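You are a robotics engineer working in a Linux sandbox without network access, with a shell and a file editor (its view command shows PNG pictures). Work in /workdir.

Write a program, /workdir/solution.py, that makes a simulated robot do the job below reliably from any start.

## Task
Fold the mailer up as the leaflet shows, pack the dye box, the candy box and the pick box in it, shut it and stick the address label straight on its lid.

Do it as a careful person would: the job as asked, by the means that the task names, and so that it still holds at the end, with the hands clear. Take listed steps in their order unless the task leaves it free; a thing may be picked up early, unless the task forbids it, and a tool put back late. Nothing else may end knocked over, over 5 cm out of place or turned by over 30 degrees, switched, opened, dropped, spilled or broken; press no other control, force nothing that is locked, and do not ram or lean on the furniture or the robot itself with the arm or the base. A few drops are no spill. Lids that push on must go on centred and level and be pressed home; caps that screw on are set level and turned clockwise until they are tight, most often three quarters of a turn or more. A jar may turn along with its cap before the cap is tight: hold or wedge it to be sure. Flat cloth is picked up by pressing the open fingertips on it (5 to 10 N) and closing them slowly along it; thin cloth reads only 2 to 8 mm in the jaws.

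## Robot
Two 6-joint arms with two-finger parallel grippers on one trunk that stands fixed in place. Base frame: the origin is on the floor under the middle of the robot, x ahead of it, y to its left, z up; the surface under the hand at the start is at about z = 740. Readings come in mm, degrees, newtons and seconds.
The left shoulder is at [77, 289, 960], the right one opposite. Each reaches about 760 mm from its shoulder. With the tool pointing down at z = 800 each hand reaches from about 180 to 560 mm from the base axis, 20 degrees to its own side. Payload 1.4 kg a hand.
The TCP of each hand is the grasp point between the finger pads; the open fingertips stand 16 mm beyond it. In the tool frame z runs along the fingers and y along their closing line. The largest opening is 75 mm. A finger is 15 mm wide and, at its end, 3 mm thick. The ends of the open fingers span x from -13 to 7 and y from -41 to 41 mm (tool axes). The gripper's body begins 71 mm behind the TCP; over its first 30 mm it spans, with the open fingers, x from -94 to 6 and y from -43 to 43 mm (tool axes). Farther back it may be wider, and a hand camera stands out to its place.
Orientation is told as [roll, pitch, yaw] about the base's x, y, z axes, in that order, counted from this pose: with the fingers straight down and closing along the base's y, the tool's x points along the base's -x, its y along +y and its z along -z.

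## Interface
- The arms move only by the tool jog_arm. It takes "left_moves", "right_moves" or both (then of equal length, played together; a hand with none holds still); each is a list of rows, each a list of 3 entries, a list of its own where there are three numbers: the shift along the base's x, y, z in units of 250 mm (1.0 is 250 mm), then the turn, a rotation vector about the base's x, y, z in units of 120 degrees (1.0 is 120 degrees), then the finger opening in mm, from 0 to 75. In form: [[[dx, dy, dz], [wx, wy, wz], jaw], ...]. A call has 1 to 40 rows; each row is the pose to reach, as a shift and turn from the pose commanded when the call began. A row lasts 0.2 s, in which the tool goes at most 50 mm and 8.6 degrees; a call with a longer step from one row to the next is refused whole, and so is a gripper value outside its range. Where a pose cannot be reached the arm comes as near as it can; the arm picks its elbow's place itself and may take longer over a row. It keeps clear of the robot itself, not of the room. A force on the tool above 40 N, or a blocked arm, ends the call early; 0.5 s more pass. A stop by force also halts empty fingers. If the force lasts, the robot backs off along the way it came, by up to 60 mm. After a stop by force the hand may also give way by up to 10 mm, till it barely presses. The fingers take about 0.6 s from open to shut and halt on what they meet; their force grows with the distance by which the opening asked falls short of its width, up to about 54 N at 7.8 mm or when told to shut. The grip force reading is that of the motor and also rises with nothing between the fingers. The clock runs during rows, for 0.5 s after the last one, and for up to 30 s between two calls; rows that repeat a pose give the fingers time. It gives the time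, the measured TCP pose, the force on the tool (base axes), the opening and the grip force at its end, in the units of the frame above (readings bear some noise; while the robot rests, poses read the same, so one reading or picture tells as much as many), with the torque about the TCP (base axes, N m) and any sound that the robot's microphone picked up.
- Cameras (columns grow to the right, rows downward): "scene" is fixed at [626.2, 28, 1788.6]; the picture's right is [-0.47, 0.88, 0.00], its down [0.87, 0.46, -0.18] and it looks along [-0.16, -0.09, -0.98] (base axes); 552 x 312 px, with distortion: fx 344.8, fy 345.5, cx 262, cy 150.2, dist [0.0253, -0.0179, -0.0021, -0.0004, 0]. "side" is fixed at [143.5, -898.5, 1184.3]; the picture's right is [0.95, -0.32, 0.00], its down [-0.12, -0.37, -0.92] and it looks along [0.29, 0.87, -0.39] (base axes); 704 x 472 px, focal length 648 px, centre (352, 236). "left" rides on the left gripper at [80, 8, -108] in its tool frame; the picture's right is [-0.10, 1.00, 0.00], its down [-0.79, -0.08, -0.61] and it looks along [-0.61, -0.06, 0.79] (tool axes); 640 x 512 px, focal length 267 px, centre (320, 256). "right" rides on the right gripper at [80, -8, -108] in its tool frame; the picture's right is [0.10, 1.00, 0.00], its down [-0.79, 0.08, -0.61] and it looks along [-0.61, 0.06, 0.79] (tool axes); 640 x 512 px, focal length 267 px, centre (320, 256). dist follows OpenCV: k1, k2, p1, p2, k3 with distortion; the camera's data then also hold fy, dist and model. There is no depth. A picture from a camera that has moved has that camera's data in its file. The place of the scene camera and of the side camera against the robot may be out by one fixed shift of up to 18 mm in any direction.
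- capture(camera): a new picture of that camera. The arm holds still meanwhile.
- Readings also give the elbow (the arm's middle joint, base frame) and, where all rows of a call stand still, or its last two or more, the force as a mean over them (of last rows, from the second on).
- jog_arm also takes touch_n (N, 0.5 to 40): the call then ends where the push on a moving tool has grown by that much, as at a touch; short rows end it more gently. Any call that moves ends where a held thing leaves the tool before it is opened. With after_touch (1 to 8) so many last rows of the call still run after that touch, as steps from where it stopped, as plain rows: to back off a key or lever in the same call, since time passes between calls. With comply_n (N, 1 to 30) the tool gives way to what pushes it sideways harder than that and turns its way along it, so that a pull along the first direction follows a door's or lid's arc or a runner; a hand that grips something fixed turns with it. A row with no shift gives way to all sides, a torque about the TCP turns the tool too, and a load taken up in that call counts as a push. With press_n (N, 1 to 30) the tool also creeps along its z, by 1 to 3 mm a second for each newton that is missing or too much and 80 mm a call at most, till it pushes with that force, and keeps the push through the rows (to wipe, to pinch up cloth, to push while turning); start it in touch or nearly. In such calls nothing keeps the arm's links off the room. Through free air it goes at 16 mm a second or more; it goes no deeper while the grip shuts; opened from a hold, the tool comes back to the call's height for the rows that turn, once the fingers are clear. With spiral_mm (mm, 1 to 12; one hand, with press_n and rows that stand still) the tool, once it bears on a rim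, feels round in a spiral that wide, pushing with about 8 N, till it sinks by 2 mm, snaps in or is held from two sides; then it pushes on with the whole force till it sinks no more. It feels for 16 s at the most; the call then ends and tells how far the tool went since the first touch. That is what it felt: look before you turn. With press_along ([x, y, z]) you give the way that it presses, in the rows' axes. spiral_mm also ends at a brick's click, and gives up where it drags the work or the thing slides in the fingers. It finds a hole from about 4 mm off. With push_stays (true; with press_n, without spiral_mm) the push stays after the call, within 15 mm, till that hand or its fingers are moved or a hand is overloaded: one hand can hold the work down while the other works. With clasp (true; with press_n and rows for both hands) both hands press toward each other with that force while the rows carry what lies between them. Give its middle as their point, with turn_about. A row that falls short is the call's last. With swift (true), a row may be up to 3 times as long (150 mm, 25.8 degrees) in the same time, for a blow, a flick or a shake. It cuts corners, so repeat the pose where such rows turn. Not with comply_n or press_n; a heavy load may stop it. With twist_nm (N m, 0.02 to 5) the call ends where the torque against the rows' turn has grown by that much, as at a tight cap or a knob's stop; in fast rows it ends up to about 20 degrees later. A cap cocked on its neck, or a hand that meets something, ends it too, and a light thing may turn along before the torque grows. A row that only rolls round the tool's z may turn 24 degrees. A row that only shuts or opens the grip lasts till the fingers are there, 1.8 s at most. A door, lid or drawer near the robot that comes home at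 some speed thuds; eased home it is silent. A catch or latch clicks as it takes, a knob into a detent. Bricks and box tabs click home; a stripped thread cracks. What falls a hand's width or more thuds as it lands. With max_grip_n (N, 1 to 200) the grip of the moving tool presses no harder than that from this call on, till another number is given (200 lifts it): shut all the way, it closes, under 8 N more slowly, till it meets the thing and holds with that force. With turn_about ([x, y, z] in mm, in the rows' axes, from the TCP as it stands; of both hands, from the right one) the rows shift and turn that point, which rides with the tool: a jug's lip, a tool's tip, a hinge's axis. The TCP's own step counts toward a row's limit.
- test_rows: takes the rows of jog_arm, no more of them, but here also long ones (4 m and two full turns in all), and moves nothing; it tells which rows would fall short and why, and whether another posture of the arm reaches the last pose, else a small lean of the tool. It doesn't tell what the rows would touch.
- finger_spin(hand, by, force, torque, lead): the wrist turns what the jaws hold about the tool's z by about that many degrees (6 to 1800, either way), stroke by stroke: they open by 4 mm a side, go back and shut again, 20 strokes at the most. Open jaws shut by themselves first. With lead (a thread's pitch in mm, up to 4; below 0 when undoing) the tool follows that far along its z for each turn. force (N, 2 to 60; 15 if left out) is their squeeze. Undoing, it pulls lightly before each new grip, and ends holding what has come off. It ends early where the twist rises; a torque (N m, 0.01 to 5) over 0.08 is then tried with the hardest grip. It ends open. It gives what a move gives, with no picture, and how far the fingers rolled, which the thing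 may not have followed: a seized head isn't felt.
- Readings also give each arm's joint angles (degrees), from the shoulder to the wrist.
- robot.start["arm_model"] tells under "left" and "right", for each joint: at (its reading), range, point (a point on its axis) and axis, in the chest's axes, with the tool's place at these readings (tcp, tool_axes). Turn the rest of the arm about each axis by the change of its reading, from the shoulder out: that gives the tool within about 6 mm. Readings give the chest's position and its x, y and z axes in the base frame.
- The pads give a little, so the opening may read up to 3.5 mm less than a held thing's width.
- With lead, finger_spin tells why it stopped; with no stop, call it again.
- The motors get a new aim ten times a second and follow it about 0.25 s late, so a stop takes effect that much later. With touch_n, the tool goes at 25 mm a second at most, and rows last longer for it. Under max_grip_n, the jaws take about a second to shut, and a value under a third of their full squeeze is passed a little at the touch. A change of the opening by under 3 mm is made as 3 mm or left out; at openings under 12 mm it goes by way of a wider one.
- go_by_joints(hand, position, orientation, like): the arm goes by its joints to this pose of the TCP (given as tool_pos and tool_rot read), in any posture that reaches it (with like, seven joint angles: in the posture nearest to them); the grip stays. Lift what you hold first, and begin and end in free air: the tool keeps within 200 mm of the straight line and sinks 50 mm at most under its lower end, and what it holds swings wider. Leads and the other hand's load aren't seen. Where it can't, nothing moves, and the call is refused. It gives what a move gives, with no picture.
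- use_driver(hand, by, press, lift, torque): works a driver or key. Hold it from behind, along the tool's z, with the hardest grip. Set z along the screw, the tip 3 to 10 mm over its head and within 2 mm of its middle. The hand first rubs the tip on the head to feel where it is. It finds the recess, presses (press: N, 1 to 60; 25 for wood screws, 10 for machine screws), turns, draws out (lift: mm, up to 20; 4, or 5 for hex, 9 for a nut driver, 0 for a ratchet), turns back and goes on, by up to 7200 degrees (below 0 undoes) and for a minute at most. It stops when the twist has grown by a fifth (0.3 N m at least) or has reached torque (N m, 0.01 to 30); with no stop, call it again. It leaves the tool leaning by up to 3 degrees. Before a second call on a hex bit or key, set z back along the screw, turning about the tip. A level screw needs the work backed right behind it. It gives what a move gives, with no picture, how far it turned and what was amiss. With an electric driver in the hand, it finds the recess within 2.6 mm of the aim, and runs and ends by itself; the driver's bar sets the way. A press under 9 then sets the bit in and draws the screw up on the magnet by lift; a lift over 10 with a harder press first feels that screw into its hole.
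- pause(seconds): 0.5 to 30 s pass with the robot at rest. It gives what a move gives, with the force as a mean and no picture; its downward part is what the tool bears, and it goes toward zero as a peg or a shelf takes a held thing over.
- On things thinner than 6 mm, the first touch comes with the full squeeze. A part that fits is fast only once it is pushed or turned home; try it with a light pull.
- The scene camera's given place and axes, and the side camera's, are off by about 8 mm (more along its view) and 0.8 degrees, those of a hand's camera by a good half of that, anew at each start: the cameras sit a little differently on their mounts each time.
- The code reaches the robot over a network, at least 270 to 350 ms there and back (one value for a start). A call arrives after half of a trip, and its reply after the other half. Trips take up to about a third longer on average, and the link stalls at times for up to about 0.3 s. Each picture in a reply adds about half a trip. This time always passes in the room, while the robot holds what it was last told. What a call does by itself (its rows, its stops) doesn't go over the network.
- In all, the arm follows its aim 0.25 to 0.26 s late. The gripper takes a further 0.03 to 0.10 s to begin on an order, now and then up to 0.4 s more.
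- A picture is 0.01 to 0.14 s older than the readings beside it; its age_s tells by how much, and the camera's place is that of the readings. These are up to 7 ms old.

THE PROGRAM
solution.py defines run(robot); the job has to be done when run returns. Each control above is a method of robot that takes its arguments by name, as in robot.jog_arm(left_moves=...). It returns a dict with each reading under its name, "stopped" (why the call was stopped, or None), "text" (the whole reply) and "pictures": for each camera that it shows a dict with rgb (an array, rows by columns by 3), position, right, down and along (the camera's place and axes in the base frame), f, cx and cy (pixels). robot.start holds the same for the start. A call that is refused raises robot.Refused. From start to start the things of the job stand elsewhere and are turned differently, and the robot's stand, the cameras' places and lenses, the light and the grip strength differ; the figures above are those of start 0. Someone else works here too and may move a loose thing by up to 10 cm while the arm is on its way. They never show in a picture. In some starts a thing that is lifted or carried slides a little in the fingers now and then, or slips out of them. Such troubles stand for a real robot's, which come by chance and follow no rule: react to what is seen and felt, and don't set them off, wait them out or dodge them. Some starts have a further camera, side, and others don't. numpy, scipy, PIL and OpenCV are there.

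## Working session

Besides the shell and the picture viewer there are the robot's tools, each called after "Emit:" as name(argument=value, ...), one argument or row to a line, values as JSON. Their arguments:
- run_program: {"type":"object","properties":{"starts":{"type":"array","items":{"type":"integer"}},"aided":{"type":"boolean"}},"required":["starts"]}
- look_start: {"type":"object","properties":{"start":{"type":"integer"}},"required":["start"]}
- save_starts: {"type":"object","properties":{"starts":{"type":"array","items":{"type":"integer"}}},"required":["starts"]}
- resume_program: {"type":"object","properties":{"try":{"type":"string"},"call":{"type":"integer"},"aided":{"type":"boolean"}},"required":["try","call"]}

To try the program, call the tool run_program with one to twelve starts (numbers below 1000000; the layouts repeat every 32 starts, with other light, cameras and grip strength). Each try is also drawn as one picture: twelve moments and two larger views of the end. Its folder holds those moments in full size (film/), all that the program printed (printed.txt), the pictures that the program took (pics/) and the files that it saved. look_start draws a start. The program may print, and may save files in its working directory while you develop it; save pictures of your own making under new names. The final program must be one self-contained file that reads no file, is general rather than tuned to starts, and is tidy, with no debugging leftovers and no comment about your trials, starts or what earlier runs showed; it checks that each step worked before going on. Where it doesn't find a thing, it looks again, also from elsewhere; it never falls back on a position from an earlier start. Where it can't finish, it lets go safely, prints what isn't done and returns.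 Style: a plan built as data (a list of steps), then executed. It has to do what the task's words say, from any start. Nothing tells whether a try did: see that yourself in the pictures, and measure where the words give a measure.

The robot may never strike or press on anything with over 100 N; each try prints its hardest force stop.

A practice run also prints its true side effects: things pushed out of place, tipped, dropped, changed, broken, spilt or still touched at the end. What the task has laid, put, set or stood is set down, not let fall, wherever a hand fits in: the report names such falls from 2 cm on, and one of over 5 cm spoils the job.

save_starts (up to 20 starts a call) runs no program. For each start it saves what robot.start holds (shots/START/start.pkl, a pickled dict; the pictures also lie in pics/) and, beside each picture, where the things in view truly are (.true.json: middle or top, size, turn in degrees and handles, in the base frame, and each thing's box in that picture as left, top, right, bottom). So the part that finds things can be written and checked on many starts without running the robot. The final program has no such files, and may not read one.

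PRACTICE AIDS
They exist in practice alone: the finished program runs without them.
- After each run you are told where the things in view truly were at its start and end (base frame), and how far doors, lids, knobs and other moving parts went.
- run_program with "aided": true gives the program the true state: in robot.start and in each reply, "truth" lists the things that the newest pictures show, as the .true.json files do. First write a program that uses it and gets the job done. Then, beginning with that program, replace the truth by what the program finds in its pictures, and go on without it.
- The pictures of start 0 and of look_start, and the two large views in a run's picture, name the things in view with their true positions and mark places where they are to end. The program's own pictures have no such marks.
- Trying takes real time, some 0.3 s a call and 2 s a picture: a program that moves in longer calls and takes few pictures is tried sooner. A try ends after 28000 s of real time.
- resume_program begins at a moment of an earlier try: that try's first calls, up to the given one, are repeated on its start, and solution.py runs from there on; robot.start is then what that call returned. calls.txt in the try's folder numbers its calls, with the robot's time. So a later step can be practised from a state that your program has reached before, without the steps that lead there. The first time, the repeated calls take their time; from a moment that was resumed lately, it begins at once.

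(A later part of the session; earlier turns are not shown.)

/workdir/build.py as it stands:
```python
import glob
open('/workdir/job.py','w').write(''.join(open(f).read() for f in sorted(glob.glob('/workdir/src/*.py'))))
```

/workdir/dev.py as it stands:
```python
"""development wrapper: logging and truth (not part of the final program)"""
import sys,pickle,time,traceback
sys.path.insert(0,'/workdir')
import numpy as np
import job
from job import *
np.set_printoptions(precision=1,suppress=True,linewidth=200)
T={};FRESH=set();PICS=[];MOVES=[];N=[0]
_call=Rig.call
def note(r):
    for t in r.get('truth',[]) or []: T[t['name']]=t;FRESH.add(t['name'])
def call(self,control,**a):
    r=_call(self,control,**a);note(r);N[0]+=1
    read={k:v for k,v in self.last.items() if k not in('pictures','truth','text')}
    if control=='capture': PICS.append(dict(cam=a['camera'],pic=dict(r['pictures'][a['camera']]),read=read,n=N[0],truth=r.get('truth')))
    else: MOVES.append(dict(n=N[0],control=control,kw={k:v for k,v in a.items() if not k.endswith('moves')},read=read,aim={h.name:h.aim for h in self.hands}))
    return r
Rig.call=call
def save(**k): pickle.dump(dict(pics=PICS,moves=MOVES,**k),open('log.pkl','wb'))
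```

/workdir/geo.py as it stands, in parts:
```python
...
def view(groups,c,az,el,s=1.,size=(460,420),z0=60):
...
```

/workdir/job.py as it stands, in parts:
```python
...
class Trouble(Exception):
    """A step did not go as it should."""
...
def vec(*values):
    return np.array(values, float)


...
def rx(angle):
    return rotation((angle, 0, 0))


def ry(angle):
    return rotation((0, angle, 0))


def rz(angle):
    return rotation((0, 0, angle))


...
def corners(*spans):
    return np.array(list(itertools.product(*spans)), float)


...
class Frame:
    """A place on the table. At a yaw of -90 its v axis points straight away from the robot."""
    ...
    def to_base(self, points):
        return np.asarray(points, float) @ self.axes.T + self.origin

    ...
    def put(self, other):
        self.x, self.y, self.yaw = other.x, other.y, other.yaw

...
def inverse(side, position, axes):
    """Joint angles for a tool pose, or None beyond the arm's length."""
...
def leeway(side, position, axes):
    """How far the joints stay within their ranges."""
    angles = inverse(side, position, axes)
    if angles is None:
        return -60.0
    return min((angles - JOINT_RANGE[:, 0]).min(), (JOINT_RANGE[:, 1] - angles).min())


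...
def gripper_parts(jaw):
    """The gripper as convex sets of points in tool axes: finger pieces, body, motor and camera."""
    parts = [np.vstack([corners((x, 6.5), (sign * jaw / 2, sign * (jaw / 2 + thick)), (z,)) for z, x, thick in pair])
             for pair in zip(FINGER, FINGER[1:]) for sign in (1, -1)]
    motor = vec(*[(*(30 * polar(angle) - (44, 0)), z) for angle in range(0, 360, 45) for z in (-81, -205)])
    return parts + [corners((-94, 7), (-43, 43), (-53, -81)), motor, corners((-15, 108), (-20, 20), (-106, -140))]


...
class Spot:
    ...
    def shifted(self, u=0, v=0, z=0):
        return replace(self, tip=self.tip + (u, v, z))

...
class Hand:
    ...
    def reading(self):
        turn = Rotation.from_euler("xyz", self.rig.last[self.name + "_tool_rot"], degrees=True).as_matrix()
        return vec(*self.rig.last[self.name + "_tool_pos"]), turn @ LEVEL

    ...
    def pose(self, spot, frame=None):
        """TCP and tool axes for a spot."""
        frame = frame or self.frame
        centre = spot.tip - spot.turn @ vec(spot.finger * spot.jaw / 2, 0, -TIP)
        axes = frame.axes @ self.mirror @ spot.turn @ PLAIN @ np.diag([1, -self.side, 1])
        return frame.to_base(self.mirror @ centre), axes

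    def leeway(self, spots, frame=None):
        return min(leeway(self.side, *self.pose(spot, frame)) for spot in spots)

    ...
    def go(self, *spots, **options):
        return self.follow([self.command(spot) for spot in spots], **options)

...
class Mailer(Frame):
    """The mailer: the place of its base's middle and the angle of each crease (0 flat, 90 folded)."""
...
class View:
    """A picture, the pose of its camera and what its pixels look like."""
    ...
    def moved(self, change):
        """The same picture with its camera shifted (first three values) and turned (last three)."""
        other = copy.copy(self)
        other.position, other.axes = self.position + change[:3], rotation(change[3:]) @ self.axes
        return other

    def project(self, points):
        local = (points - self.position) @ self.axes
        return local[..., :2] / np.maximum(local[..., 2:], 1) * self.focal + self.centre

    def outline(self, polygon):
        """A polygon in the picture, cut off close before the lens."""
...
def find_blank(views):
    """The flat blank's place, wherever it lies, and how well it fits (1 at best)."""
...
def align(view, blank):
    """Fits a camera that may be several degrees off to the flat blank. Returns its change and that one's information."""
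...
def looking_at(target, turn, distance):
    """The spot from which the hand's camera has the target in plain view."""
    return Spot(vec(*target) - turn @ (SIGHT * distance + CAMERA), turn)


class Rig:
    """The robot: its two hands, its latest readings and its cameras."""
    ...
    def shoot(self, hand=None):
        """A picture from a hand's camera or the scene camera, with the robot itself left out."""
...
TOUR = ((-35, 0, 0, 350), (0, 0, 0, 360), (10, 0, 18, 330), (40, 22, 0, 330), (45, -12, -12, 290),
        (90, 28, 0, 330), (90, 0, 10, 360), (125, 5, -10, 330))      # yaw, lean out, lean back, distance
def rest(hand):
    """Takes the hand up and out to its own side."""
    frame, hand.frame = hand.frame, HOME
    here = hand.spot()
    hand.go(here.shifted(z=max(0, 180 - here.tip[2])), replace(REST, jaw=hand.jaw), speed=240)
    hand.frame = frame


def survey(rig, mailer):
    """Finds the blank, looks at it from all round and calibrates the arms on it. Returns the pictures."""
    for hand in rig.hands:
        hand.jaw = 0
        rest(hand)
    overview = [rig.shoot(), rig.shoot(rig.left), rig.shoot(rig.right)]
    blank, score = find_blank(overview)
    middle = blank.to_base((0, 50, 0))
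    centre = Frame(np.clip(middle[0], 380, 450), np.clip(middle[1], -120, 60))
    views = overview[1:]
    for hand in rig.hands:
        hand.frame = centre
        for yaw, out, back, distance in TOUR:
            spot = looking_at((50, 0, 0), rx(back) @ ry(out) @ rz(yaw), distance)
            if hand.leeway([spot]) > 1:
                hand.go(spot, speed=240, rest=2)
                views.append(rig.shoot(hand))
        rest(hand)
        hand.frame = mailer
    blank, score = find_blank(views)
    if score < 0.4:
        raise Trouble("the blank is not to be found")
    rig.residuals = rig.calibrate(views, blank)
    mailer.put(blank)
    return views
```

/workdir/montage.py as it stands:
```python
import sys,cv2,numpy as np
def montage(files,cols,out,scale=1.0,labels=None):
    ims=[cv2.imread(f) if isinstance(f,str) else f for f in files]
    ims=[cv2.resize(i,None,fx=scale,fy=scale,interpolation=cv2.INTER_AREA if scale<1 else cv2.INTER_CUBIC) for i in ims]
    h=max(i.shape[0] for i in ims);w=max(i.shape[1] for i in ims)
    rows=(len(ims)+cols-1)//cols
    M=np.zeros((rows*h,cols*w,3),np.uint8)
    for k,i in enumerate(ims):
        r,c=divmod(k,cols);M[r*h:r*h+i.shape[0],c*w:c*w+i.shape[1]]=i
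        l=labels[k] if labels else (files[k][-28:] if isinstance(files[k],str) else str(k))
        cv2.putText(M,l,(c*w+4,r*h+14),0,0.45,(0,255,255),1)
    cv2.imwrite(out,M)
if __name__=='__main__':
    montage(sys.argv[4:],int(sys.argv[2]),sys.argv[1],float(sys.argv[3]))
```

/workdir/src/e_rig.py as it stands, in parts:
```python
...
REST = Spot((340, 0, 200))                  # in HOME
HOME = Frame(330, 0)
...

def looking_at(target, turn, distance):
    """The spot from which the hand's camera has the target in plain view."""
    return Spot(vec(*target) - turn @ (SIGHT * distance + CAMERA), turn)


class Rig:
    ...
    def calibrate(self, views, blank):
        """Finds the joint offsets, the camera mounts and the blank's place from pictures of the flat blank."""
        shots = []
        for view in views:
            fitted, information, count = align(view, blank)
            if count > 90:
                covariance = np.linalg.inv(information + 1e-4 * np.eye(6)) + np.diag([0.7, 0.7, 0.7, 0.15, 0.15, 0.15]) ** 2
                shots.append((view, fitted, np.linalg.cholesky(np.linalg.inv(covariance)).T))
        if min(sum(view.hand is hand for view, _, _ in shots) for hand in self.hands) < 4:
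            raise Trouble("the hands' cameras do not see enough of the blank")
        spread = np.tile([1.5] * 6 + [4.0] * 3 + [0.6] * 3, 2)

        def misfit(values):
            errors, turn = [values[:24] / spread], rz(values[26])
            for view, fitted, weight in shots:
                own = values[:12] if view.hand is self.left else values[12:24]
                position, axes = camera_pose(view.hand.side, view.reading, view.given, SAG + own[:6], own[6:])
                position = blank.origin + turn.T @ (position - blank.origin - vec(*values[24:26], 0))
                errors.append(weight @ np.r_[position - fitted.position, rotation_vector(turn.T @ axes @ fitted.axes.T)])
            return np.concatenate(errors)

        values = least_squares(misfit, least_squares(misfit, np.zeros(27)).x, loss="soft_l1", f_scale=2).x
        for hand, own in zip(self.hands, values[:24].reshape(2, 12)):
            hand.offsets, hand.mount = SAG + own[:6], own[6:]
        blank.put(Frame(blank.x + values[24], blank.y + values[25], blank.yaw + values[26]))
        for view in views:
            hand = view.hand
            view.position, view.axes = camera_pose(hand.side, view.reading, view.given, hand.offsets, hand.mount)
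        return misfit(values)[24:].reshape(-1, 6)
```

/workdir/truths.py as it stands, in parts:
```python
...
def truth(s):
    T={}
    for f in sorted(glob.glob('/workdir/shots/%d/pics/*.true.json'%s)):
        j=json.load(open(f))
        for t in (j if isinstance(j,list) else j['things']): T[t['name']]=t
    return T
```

Emit:
run_program(
  starts=[28,19,15],
  aided=true,
)

```text
start 28: the program ran to its end; ended at 36 s after 23 calls; force stops 0; side effects: none; picture: runs/107_start28/film.png
truly, at the start (base frame, mm): mailer middle [398.0, -48.0, 741.0], turned -91.0 degrees; dye box middle [297.0, 176.0, 748.0], turned -103.0 degrees; mailer inside top [402.0, -48.0, 743.0], turned -91.0 degrees; candy box middle [419.0, 259.0, 748.0], turned -114.0 degrees; pick box middle [312.0, -389.0, 748.0], turned 175.0 degrees; address label middle [557.0, -285.0, 815.0], turned -121.0 degrees; mailer left front ear middle [308.0, 79.0, 741.0], turned to -0.0 degrees (shut 90.0, open 0.0); mailer right front ear middle [303.0, -173.0, 741.0], turned to -0.0 degrees (shut 90.0, open 0.0); mailer right outer wall middle [396.0, -187.0, 741.0], turned to -0.0 degrees (shut 90.0, open 0.0); mailer right wall top middle [395.0, -225.0, 741.0], turned to 0.0 degrees (shut 90.0, open 0.0); mailer left wall top middle [401.0, 128.0, 741.0], turned to 0.0 degrees (shut 90.0, open 0.0); mailer left outer wall middle [400.0, 90.0, 741.0], turned to -0.0 degrees (shut 90.0, open 0.0); mailer right inner wall middle [395.0, -263.0, 741.0], turned to 0.0 degrees (shut 90.0, open 0.0); mailer left inner wall middle [402.0, 166.0, 741.0], turned to 0.0 degrees (shut 90.0, open 0.0); mailer right back ear middle [489.0, -176.0, 741.0], turned to 0.0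 degrees (shut 90.0, open 0.0); mailer front wall middle [304.0, -47.0, 741.0], turned to 0.0 degrees (shut 90.0, open 0.0)
truly, at the end (base frame, mm): mailer middle [398.0, -48.0, 741.0], turned -91.0 degrees; dye box middle [297.0, 176.0, 748.0], turned -103.0 degrees; mailer inside top [402.0, -48.0, 743.0], turned -91.0 degrees; candy box middle [419.0, 259.0, 748.0], turned -114.0 degrees; pick box middle [312.0, -389.0, 748.0], turned 175.0 degrees; address label middle [557.0, -285.0, 815.0], turned -121.0 degrees; fresh egg middle [318.0, 356.0, 772.0], turned -90.0 degrees; fresh egg middle [390.0, 356.0, 772.0], turned -90.0 degrees; fresh egg middle [318.0, 418.0, 772.0], turned -90.0 degrees; fresh egg middle [390.0, 418.0, 772.0], turned -90.0 degrees; pulp tray middle [354.0, 418.0, 749.0], turned -90.0 degrees; fresh egg middle [318.0, 480.0, 772.0], turned -90.0 degrees; mailer right inner wall middle [395.0, -263.0, 741.0], turned to 0.0 degrees (shut 90.0, open 0.0); fresh egg middle [390.0, 480.0, 772.0], turned -90.0 degrees; mailer right wall top middle [395.0, -225.0, 741.0], turned to 0.0 degrees (shut 90.0, open 0.0); mailer right outer wall middle [396.0, -187.0, 741.0], turned to -0.0 degrees (shut 90.0, open 0.0)
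truly, parts that move: mailer left front ear turns from 90 (shut) to 0 (open) degrees: -0 at the start, -0 to -0 on the way, -0 at the end; mailer right front ear turns from 90 (shut) to 0 (open) degrees: -0 at the start, -0 to -0 on the way, -0 at the end; mailer right outer wall turns from 90 (shut) to 0 (open) degrees: -0 at the start, -0 to -0 on the way, -0 at the end; mailer right wall top turns from 90 (shut) to 0 (open) degrees: 0 at the start, 0 to 0 on the way, 0 at the end; mailer left wall top turns from 90 (shut) to 0 (open) degrees: 0 at the start, 0 to 0 on the way, 0 at the end; mailer left outer wall turns from 90 (shut) to 0 (open) degrees: -0 at the start, -0 to -0 on the way, -0 at the end; mailer right inner wall turns from 90 (shut) to 0 (open) degrees: 0 at the start, 0 to 0 on the way, 0 at the end; mailer left inner wall turns from 90 (shut) to 0 (open) degrees: 0 at the start, 0 to 0 on the way, 0 at the end
Mailer(x=np.float64(394.510646511941), y=np.float64(-51.33496182744087), yaw=np.float64(-91.43537830957455)) 10 10 rms 1.50 53s
[ 0.7  0.9 -1.3  1.6  0.9  0.5] [  9.1  -4.3 -13.8   0.2  -0.5   0.1]
[-0.4 -0.3  0.2  1.3  0.1  1. ] [ 6.   0.5 -4.6 -0.3 -0.4  0.1]

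start 19: the program ran to its end; ended at 45 s after 29 calls; force stops 0; side effects: none; picture: runs/107_start19/film.png
truly, at the start (base frame, mm): mailer middle [275.0, -99.0, 741.0], turned -71.0 degrees; dye box middle [326.0, 264.0, 748.0], turned 16.0 degrees; mailer inside top [279.0, -98.0, 743.0], turned -71.0 degrees; candy box middle [488.0, 242.0, 748.0], turned -106.0 degrees; pick box middle [222.0, -395.0, 748.0], turned -68.0 degrees; address label middle [420.0, -352.0, 815.0], turned -98.0 degrees; mailer left outer wall middle [230.0, 31.0, 741.0], turned to -0.0 degrees (shut 90.0, open 0.0); mailer right outer wall middle [321.0, -230.0, 741.0], turned to -0.0 degrees (shut 90.0, open 0.0); mailer left back ear middle [322.0, 50.0, 741.0], turned to 0.0 degrees (shut 90.0, open 0.0); mailer left wall top middle [218.0, 68.0, 741.0], turned to 0.0 degrees (shut 90.0, open 0.0); mailer right back ear middle [404.0, -189.0, 741.0], turned to 0.0 degrees (shut 90.0, open 0.0); mailer right wall top middle [333.0, -267.0, 741.0], turned to 0.0 degrees (shut 90.0, open 0.0); mailer left inner wall middle [205.0, 103.0, 741.0], turned to 0.0 degrees (shut 90.0, open 0.0); mailer right inner wall middle [345.0, -302.0, 741.0], turned to 0.0 degrees (shut 90.0, open 0.0); mailer right front ear middle [229.0, -249.0, 741.0], turned to -0.0 degrees (shut 90.0, open 0.0); mailer back wall middle [364.0, -69.0, 741.0], turned to -0.0 degrees (shut 90.0, open 0.0)
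truly, at the end (base frame, mm): mailer middle [275.0, -99.0, 741.0], turned -71.0 degrees; dye box middle [326.0, 264.0, 748.0], turned 16.0 degrees; mailer inside top [279.0, -98.0, 743.0], turned -71.0 degrees; candy box middle [488.0, 242.0, 748.0], turned -106.0 degrees; pick box middle [222.0, -395.0, 748.0], turned -68.0 degrees; address label middle [420.0, -352.0, 815.0], turned -98.0 degrees; fresh egg middle [290.0, 356.0, 772.0], turned -90.0 degrees; fresh egg middle [290.0, 418.0, 772.0], turned -90.0 degrees; fresh egg middle [218.0, 356.0, 772.0], turned -90.0 degrees; mailer right inner wall middle [345.0, -302.0, 741.0], turned to 0.0 degrees (shut 90.0, open 0.0); label feeder middle [455.0, -357.0, 777.0], turned -98.0 degrees; mailer right wall top middle [333.0, -267.0, 741.0], turned to 0.0 degrees (shut 90.0, open 0.0); cooker lid middle [437.0, 428.0, 778.0], turned -88.0 degrees; fresh egg middle [218.0, 418.0, 772.0], turned -90.0 degrees; fresh egg middle [290.0, 480.0, 772.0], turned -90.0 degrees; pulp tray middle [254.0, 418.0, 749.0], turned -90.0 degrees
truly, parts that move: mailer left outer wall turns from 90 (shut) to 0 (open) degrees: -0 at the start, -0 to -0 on the way, -0 at the end; mailer right outer wall turns from 90 (shut) to 0 (open) degrees: -0 at the start, -0 to -0 on the way, -0 at the end; mailer left back ear turns from 90 (shut) to 0 (open) degrees: 0 at the start, 0 to 0 on the way, 0 at the end; mailer left wall top turns from 90 (shut) to 0 (open) degrees: 0 at the start, 0 to 0 on the way, 0 at the end; mailer right back ear turns from 90 (shut) to 0 (open) degrees: 0 at the start, 0 to 0 on the way, 0 at the end; mailer right wall top turns from 90 (shut) to 0 (open) degrees: 0 at the start, 0 to 0 on the way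, 0 at the end; mailer left inner wall turns from 90 (shut) to 0 (open) degrees: 0 at the start, 0 to 0 on the way, 0 at the end; mailer right inner wall turns from 90 (shut) to 0 (open) degrees: 0 at the start, 0 to 0 on the way, 0 at the end
Mailer(x=np.float64(284.0880940938432), y=np.float64(-95.91397423609033), yaw=np.float64(-70.07562677484535)) 13 13 rms 0.98 69s
[-1.   1.3 -1.2  0.9  0.4  0.5] [  3.2   3.1 -10.1  -0.3  -0.1  -0.2]
[ 0.7 -0.7  0.7 -3.  -0.1  1.2] [ 3.4  2.3 -6.3  0.2  0.4  0.1]

start 15: the program ran to its end; ended at 33 s after 21 calls; force stops 0; side effects: none; picture: runs/107_start15/film.png
truly, at the start (base frame, mm): mailer middle [478.0, -156.0, 741.0], turned -108.0 degrees; dye box middle [541.0, 154.0, 748.0], turned -116.0 degrees; mailer inside top [481.0, -157.0, 743.0], turned -108.0 degrees; candy box middle [685.0, 100.0, 748.0], turned 16.0 degrees; pick box middle [513.0, -445.0, 748.0], turned 111.0 degrees; address label middle [698.0, -420.0, 815.0], turned -94.0 degrees; fresh egg middle [418.0, 430.0, 772.0], turned -90.0 degrees; fresh egg middle [418.0, 368.0, 772.0], turned -90.0 degrees; fresh egg middle [418.0, 306.0, 772.0], turned -90.0 degrees; rack handle middle [407.0, 505.0, 762.0], turned -90.0 degrees; pulp tray middle [454.0, 368.0, 749.0], turned -90.0 degrees; fresh egg middle [490.0, 430.0, 772.0], turned -90.0 degrees; fresh egg middle [490.0, 368.0, 772.0], turned -90.0 degrees; fresh egg middle [490.0, 306.0, 772.0], turned -90.0 degrees; mailer right front ear middle [351.0, -249.0, 741.0], turned to -0.0 degrees (shut 90.0, open 0.0); mailer front wall middle [388.0, -128.0, 741.0], turned to 0.0 degrees (shut 90.0, open 0.0)
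truly, at the end (base frame, mm): mailer middle [478.0, -156.0, 741.0], turned -108.0 degrees; dye box middle [541.0, 154.0, 748.0], turned -116.0 degrees; mailer inside top [481.0, -157.0, 743.0], turned -108.0 degrees; candy box middle [685.0, 100.0, 748.0], turned 16.0 degrees; pick box middle [513.0, -445.0, 748.0], turned 111.0 degrees; address label middle [698.0, -420.0, 815.0], turned -94.0 degrees; fresh egg middle [418.0, 368.0, 772.0], turned -90.0 degrees; fresh egg middle [418.0, 306.0, 772.0], turned -90.0 degrees; fresh egg middle [418.0, 430.0, 772.0], turned -90.0 degrees; mailer right inner wall middle [413.0, -361.0, 741.0], turned to 0.0 degrees (shut 90.0, open 0.0); mailer right wall top middle [424.0, -325.0, 741.0], turned to 0.0 degrees (shut 90.0, open 0.0); mailer right front ear middle [351.0, -249.0, 741.0], turned to -0.0 degrees (shut 90.0, open 0.0); pulp tray middle [454.0, 368.0, 749.0], turned -90.0 degrees; mailer right outer wall middle [436.0, -288.0, 741.0], turned to -0.0 degrees (shut 90.0, open 0.0); fresh egg middle [490.0, 368.0, 772.0], turned -90.0 degrees; fresh egg middle [490.0, 306.0, 772.0], turned -90.0 degrees
truly, parts that move: mailer right front ear turns from 90 (shut) to 0 (open) degrees: -0 at the start, -0 to -0 on the way, -0 at the end; mailer front wall turns from 90 (shut) to 0 (open) degrees: 0 at the start, 0 to 0 on the way, 0 at the end; mailer right inner wall turns from 90 (shut) to 0 (open) degrees: 0 at the start, 0 to 0 on the way, 0 at the end; mailer right wall top turns from 90 (shut) to 0 (open) degrees: 0 at the start, 0 to 0 on the way, 0 at the end; mailer right outer wall turns from 90 (shut) to 0 (open) degrees: -0 at the start, -0 to -0 on the way, -0 at the end; mailer left front ear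 turns from 90 (shut) to 0 (open) degrees: -0 at the start, -0 to -0 on the way, -0 at the end; mailer left outer wall turns from 90 (shut) to 0 (open) degrees: -0 at the start, -0 to -0 on the way, -0 at the end; mailer left wall top turns from 90 (shut) to 0 (open) degrees: 0 at the start, 0 to 0 on the way, 0 at the end
Mailer(x=np.float64(489.1219130908926), y=np.float64(-149.98163828634443), yaw=np.float64(-107.39304884827271)) 9 8 rms 1.40 50s
[-1.   2.7 -2.9  1.1  1.6  1.4] [-7.1  3.   3.1  0.3 -0.7 -0.4]
[-0.7  0.3 -0.5 -2.3 -2.3  3.4] [ 3.2  0.  -7.5  0.6 -0.6  0.4]
```

```bash
cd /workdir; cat > off.py <<'E'
"""offline helpers (development only)"""
import sys,pickle,glob,time
sys.path.insert(0,'/workdir')
import numpy as np,cv2,job,truths
from job import *
from montage import montage
np.set_printoptions(precision=1,suppress=True,linewidth=200)
class Fake:
    class Refused(Exception): pass
    def __init__(s,read): s.start=read
    def capture(s,camera): return {**s.p['read'],'pictures':{camera:s.p['pic']}}
def load(run): return pickle.load(open(glob.glob('/workdir/runs/%s/log.pkl'%run)[0],'rb'))
def rig_of(L=None,m=None):
    read=L['pics'][0]['read'] if L else pickle.load(open('/workdir/shots/28/start.pkl','rb'))
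    rig=Rig(Fake(read),m or Mailer())
    if L and 'cal' in L:
        for h in rig.hands: h.offsets,h.mount=L['cal'][h.name]
    return rig
def view_of(rig,p):
    rig.robot.p=p;return rig.shoot(getattr(rig,p['cam'],None))
def true_blank(s):
    t=truths.truth(s%32)['mailer'];return Mailer(*t['centre'][:2],t['yaw'])
def drawn(view,polys,col=(0,255,255),im=None,s=1):
    if im is None:
        im=view.rgb[...,::-1].copy();im[view.open==0]//=2;im=cv2.resize(im,None,fx=s,fy=s,interpolation=cv2.INTER_CUBIC)
    for p in polys:
        o=view.outline(p)
        if len(o): cv2.polylines(im,[(((o+.5)*s-.5)*8).astype(np.int32)],True,col,1,cv2.LINE_AA,3)
    return im
E
cat > t.py <<'E'
from off import *
rig=rig_of();h=rig.right
for yaw,out,back,d in TOUR+((0,0,0,300),(0,0,15,300),(0,15,15,300),(90,30,15,280),(90,45,0,280),(60,0,20,300),(-30,10,15,300),(130,20,0,300),(130,20,15,300),(90,15,0,300),(0,30,0,280),(0,0,30,280)):
    sp=looking_at((50,0,0),rx(back)@ry(out)@rz(yaw),d);print(yaw,out,back,d,sp.tip.round(),[round(h.leeway([sp],Frame(x,y))) for x,y in((380,-100),(380,0),(380,60),(450,-100),(450,60))],inverse(-1,*h.pose(sp,Frame(420,0))))
E
python3 t.py; python3 calfit.py | grep -v "^    "
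```

```text
-35 0 0 350 [ 48.  -3. 216.] [10, 4, -5, -1, -60] [30.  46.4 41.2 92.3 90.  65. ]
0 0 0 360 [ 50.  -6. 225.] [6, -2, -60, -8, -60] None
10 0 18 330 [ 50. -60. 187.] [36, 31, 26, 35, 21] [ 42.1  21.2  87.2  58.  102.   30.7]
40 22 0 330 [123.   1. 182.] [22, 27, 28, 14, 16] [ 18.9  30.8  75.6  66.1  69.2 -19.7]
45 -12 -12 290 [ 10.  39. 147.] [-60, -60, -60, -60, -60] None
90 28 0 330 [141.   0. 174.] [24, 33, 36, 19, 28] [ 17.3  21.3  91.   58.7  63.4 -70.6]
90 0 10 360 [ 56. -39. 222.] [22, 16, 9, 19, -3] [ 44.8  28.9  69.5  74.5  97.  -45.6]
125 5 -10 330 [ 66.  33. 193.] [4, -2, -60, -11, -60] None
0 0 0 300 [ 50.   8. 167.] [18, 10, -1, 6, -60] [31.2 54.4 38.1 87.6 90.  31.2]
0 0 15 300 [ 50. -35. 163.] [39, 33, 27, 36, 21] [38.  27.1 83.8 57.1 99.2 37.1]
0 15 15 300 [ 93. -34. 158.] [47, 49, 48, 44, 43] [ 26.3  15.7 103.1  41.3  83.   25.5]
90 30 15 280 [113. -35. 130.] [37, 43, 50, 35, 61] [ 25.7   6.6 123.6  23.1  69.3 -63.4]
90 45 0 280 [145.   0. 113.] [17, 42, 46, 19, 45] [  9.   24.2 106.5  40.4  45.7 -77.4]
60 0 20 300 [ 43. -53. 158.] [44, 38, 31, 44, 27] [ 48.1  25.1  90.2  51.1 104.7 -13.7]
-30 10 15 300 [ 83. -36. 160.] [46, 46, 45, 43, 40] [ 27.4  15.2 103.5  43.5  87.9  56.4]
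130 20 0 300 [101.  -5. 159.] [2, 20, 28, -1, 22] [  27.2   19.6   96.5   54.5   72.3 -101.3]
130 20 15 300 [101. -46. 152.] [7, 27, 35, 2, 27] [ 35.1   1.9 123.8  30.7  81.9 -95.9]
90 15 0 300 [ 85.   0. 163.] [28, 29, 27, 22, 15] [ 30.2  30.9  78.   63.5  77.1 -58.9]
0 30 0 280 [124.  13. 128.] [32, 41, 44, 23, 32] [11.5 36.2 84.7 52.6 60.7 13.3]
0 0 30 280 [ 50. -63. 134.] [41, 54, 49, 54, 49] [ 45.7  14.7 110.6  32.7 111.   41.6]
left 0 362.2 [  8.54  -3.69 -14.81] [-0.26  0.24 -0.37] [0. 0. 0. 0. 0. 0.] [0. 0. 0.]
left 1 83.2 [ 10.51  -4.1  -16.87] [ 0.25 -0.65  0.03] [-0.15  1.14 -1.06  0.82  0.91  0.31] [0. 0. 0.]
left 2 70.8 [ 10.3   -4.14 -14.43] [ 0.18 -0.63  0.03] [-0.15  0.88 -0.81  1.34  0.87  0.31] [ 0.01 -0.12  0.79]
right 0 390.2 [ 5.1  -0.08 -6.84] [-0.22  0.33  1.14] [0. 0. 0. 0. 0. 0.] [0. 0. 0.]
right 1 110.6 [ 5.81 -0.54 -8.06] [-0.35 -0.56  0.03] [-0.41  1.   -0.91  1.01  0.31  0.78] [0. 0. 0.]
right 2 92.8 [ 5.64 -0.52 -4.83] [-0.29 -0.56  0.03] [-0.41  0.47 -0.41  1.7   0.27  0.76] [ 0.03 -0.2   0.92]
```

```bash
cd /workdir; cat > t.py <<'E'
from off import *
ims=[]
for s in (28,19,15,3,7,9):
  d=pickle.load(open(f'shots/{s}/start.pkl','rb'));rig=Rig(Fake(d),Mailer())
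  for h in rig.hands:
    v=View(d['pictures'][h.name]);p,R=h.reading();im=cv2.resize(v.rgb[...,::-1],None,fx=1.5,fy=1.5,interpolation=cv2.INTER_CUBIC)
    im=(255*(im/255.)**.7).astype(np.uint8)
    for part in gripper_parts(h.opening)[:9]:
        cv2.polylines(im,[cv2.convexHull(((v.project(part@R.T+p)+.5)*1.5).astype(np.int32))],True,(255,255,0),1)
    ims.append(im[290:690,260:700])
montage(ims[:9],3,'v/m.png')
E
python3 t.py
```

```text
(no output)
```

View /workdir/v/m.png

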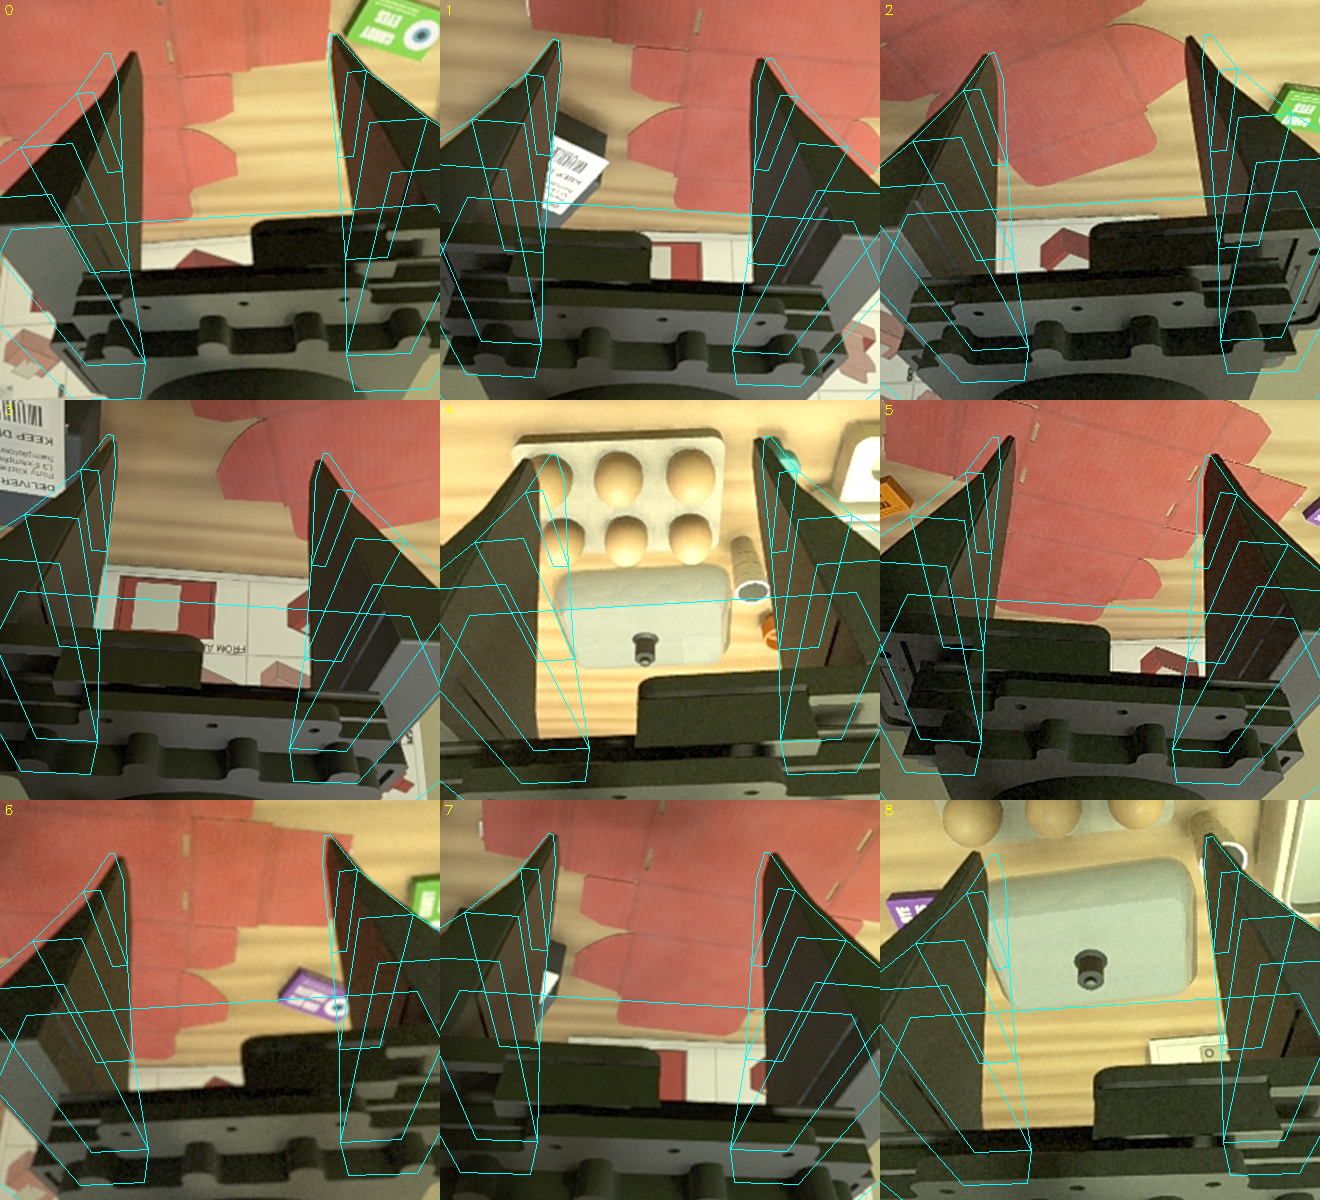

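```bash
cd /workdir; python3 - <<'E'
import re
f='src/e_rig.py';s=open(f).read()
s=s.replace('''def looking_at(''','''def find_fingertips(views):
    """The pixels of the two open fingertips: the dark wedges that stay the same in all of a hand's pictures."""
    brightest = np.max([view.rgb[190:270, 200:440, 0] for view in views], axis=0).astype(np.float32)
    fine = cv2.resize(brightest, None, fx=4, fy=4, interpolation=cv2.INTER_CUBIC)
    dark = fine < (np.percentile(fine, 3) + np.median(fine[:40])) / 2
    tips = []
    for first in (0, 480):
        blobs, _ = ndimage.label(dark[:, first:first + 480])
        rows, columns = np.nonzero(blobs == np.bincount(blobs[-1], minlength=2)[1:].argmax() + 1)
        if len(rows) < 2000 or rows.min() == 0:
            return None
        tips.append((first + columns[rows < rows.min() + 6].mean(), rows.min()))
    return (vec(*tips) - 1.5) / 4 + (200, 190)


def fingertip_pixels(view, opening, mount):
    """Where the open fingertips should show with the camera so mounted."""
    position, axes = view.reading
    camera = view.given.moved(np.r_[axes @ mount[:3], axes @ mount[3:]])
    return camera.project(corners((6,), (-opening / 2 - 1, opening / 2 + 1), (15.5,)) @ axes.T + position)


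def looking_at(''')
open(f,'w').write(s)
E
python3 build.py; cat > t.py <<'E'
from off import *
E={'left':[],'right':[]}
for s in range(32):
  d=pickle.load(open(f'shots/{s}/start.pkl','rb'));rig=Rig(Fake(d),Mailer())
  for h in rig.hands:
    v=View(d['pictures'][h.name]);v.reading=h.reading();v.given=copy.copy(v)
    t=find_fingertips([v])
    if t is not None: E[h.name].append((t-fingertip_pixels(v,75,np.zeros(6))).ravel())
for k,e in E.items(): e=np.array(e);print(k,len(e),np.median(e,0),e.mean(0),e.std(0),np.median(e[:,2]-e[:,0]),(e[:,2]-e[:,0]).std())
L=load('107_start19');rig=rig_of(L);t=time.time();V=[view_of(rig,p) for p in L['pics']];print(time.time()-t);t=time.time()
b,sc=find_blank(V[:3]);print(b,sc,time.time()-t);b,sc=find_blank(V[1:]);print(b,sc);t=time.time()
align(V[5],b);print(time.time()-t);t=time.time();rig.calibrate(V[1:],b);print(time.time()-t)
E
python3 t.py
```

```text
left 32 [-0.9 -0.4  2.6 -1.2] [-0.9 -0.9  2.9 -1.4] [5.7 5.5 5.  5.4] 5.2558427017463885 5.995414281995875
right 28 [-0.1 -1.5  1.7 -0.7] [-5.5 -3.7  0.8 -0.4] [14.2  7.8  7.1  3.9] 0.732188870912907 15.986359946093277
0.14711904525756836
Mailer(x=np.float64(268.0), y=np.float64(-100.0), yaw=-70) 0.7349068522453308 0.058739423751831055
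Mailer(x=np.float64(268.0), y=np.float64(-108.0), yaw=-70) 0.7977187037467957
0.08374714851379395
2.5013420581817627
```

```bash
cd /workdir; python3 - <<'E'
f='src/e_rig.py';s=open(f).read()
s=s.replace('''        spread = np.tile([1.5] * 6 + [4.0] * 3 + [0.6] * 3, 2)

        def misfit(values):
            errors, turn = [values[:24] / spread], rz(values[26])
''','''        spread = np.tile([1.0] * 6 + [6.0, 4.0, 7.0] + [0.5] * 3, 2)
        own_views = [[view for view in views if view.hand is hand] for hand in self.hands]
        tips = [find_fingertips(own) for own in own_views]

        def misfit(values):
            errors, turn = [values[:24] / spread], rz(values[26])
            for own, found, mount in zip(own_views, tips, (values[6:12], values[18:24])):
                if found is not None:
                    errors.append((fingertip_pixels(own[-1], mount) - found).ravel() / TIP_SIGMA)
''')
s=s.replace("def fingertip_pixels(view, opening, mount)","def fingertip_pixels(view, mount)").replace("(-opening / 2 - 1, opening / 2 + 1)","(-38.5, 38.5)")
s=s.replace("        return misfit(values)[24:].reshape(-1, 6)","        return misfit(values)[24:]").replace("SIGHT = ","TIP_SIGMA = 0.7\nSIGHT = ")
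open(f,'w').write(s)
E
cat > src/f_survey.py <<'E'


# ---------------------------------------------------------------- the first look round

TOUR = ((-30, 10, 15, 310), (0, 0, 30, 290), (0, 0, 0, 240), (0, 30, 0, 290), (45, 15, 5, 350), (60, 0, 25, 300),
        (90, 0, 0, 240), (90, 45, 0, 290), (125, 22, 12, 320))      # yaw, lean out, lean back, distance


def rest(hand, jaw=None):
    """Takes the hand up and out to its own side."""
    frame, hand.frame = hand.frame, HOME
    here = hand.spot()
    hand.go(here.shifted(z=max(0, 180 - here.tip[2])), replace(REST, jaw=hand.jaw if jaw is None else jaw), speed=240)
    hand.frame = frame


def survey(rig, mailer):
    """Finds the blank, looks at it from all round and calibrates the arms on it. Returns the pictures."""
    views = []
    for hand in rig.hands:
        rest(hand, 75)
        hand.frame = HOME
        for target, back in (((300, 240, 0), 28), ((330, -20, 0), 0)):
            hand.go(replace(looking_at(target, rx(back), 370), jaw=75), speed=240, rest=2)
            views.append(rig.shoot(hand))
    scene = rig.shoot()
    blank, score = find_blank(views + [scene])
    middle = blank.to_base((0, 50, 0))
    centre = Frame(np.clip(middle[0], 370, 470), np.clip(middle[1], -120, 60))
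    for hand in rig.hands:
        hand.frame = centre
        for yaw, out, back, distance in TOUR:
            spot = replace(looking_at((50, 0, 0), rx(back) @ ry(out) @ rz(yaw), distance), jaw=75)
            if hand.leeway([spot]) > 1:
                hand.go(spot, speed=240, rest=2)
                views.append(rig.shoot(hand))
        rest(hand)
        hand.frame = mailer
    blank, score = find_blank(views)
    if score < 0.4:
        raise Trouble("the blank is not to be found")
    rig.residuals = rig.calibrate(views, blank)
    mailer.put(blank)
    return views
E
python3 build.py; cat > solution.py <<'E'
import sys; sys.path.insert(0,'/workdir')
from dev import *
def run(robot):
    m=Mailer();rig=Rig(robot,m);t=time.time()
    try: views=survey(rig,m)
    finally: save()
    print(vec(m.x,m.y,m.yaw),len(views),'rms %.2f'%rig.residuals.std(),'%.0fs'%(time.time()-t))
E
```

```text
(no output)
```

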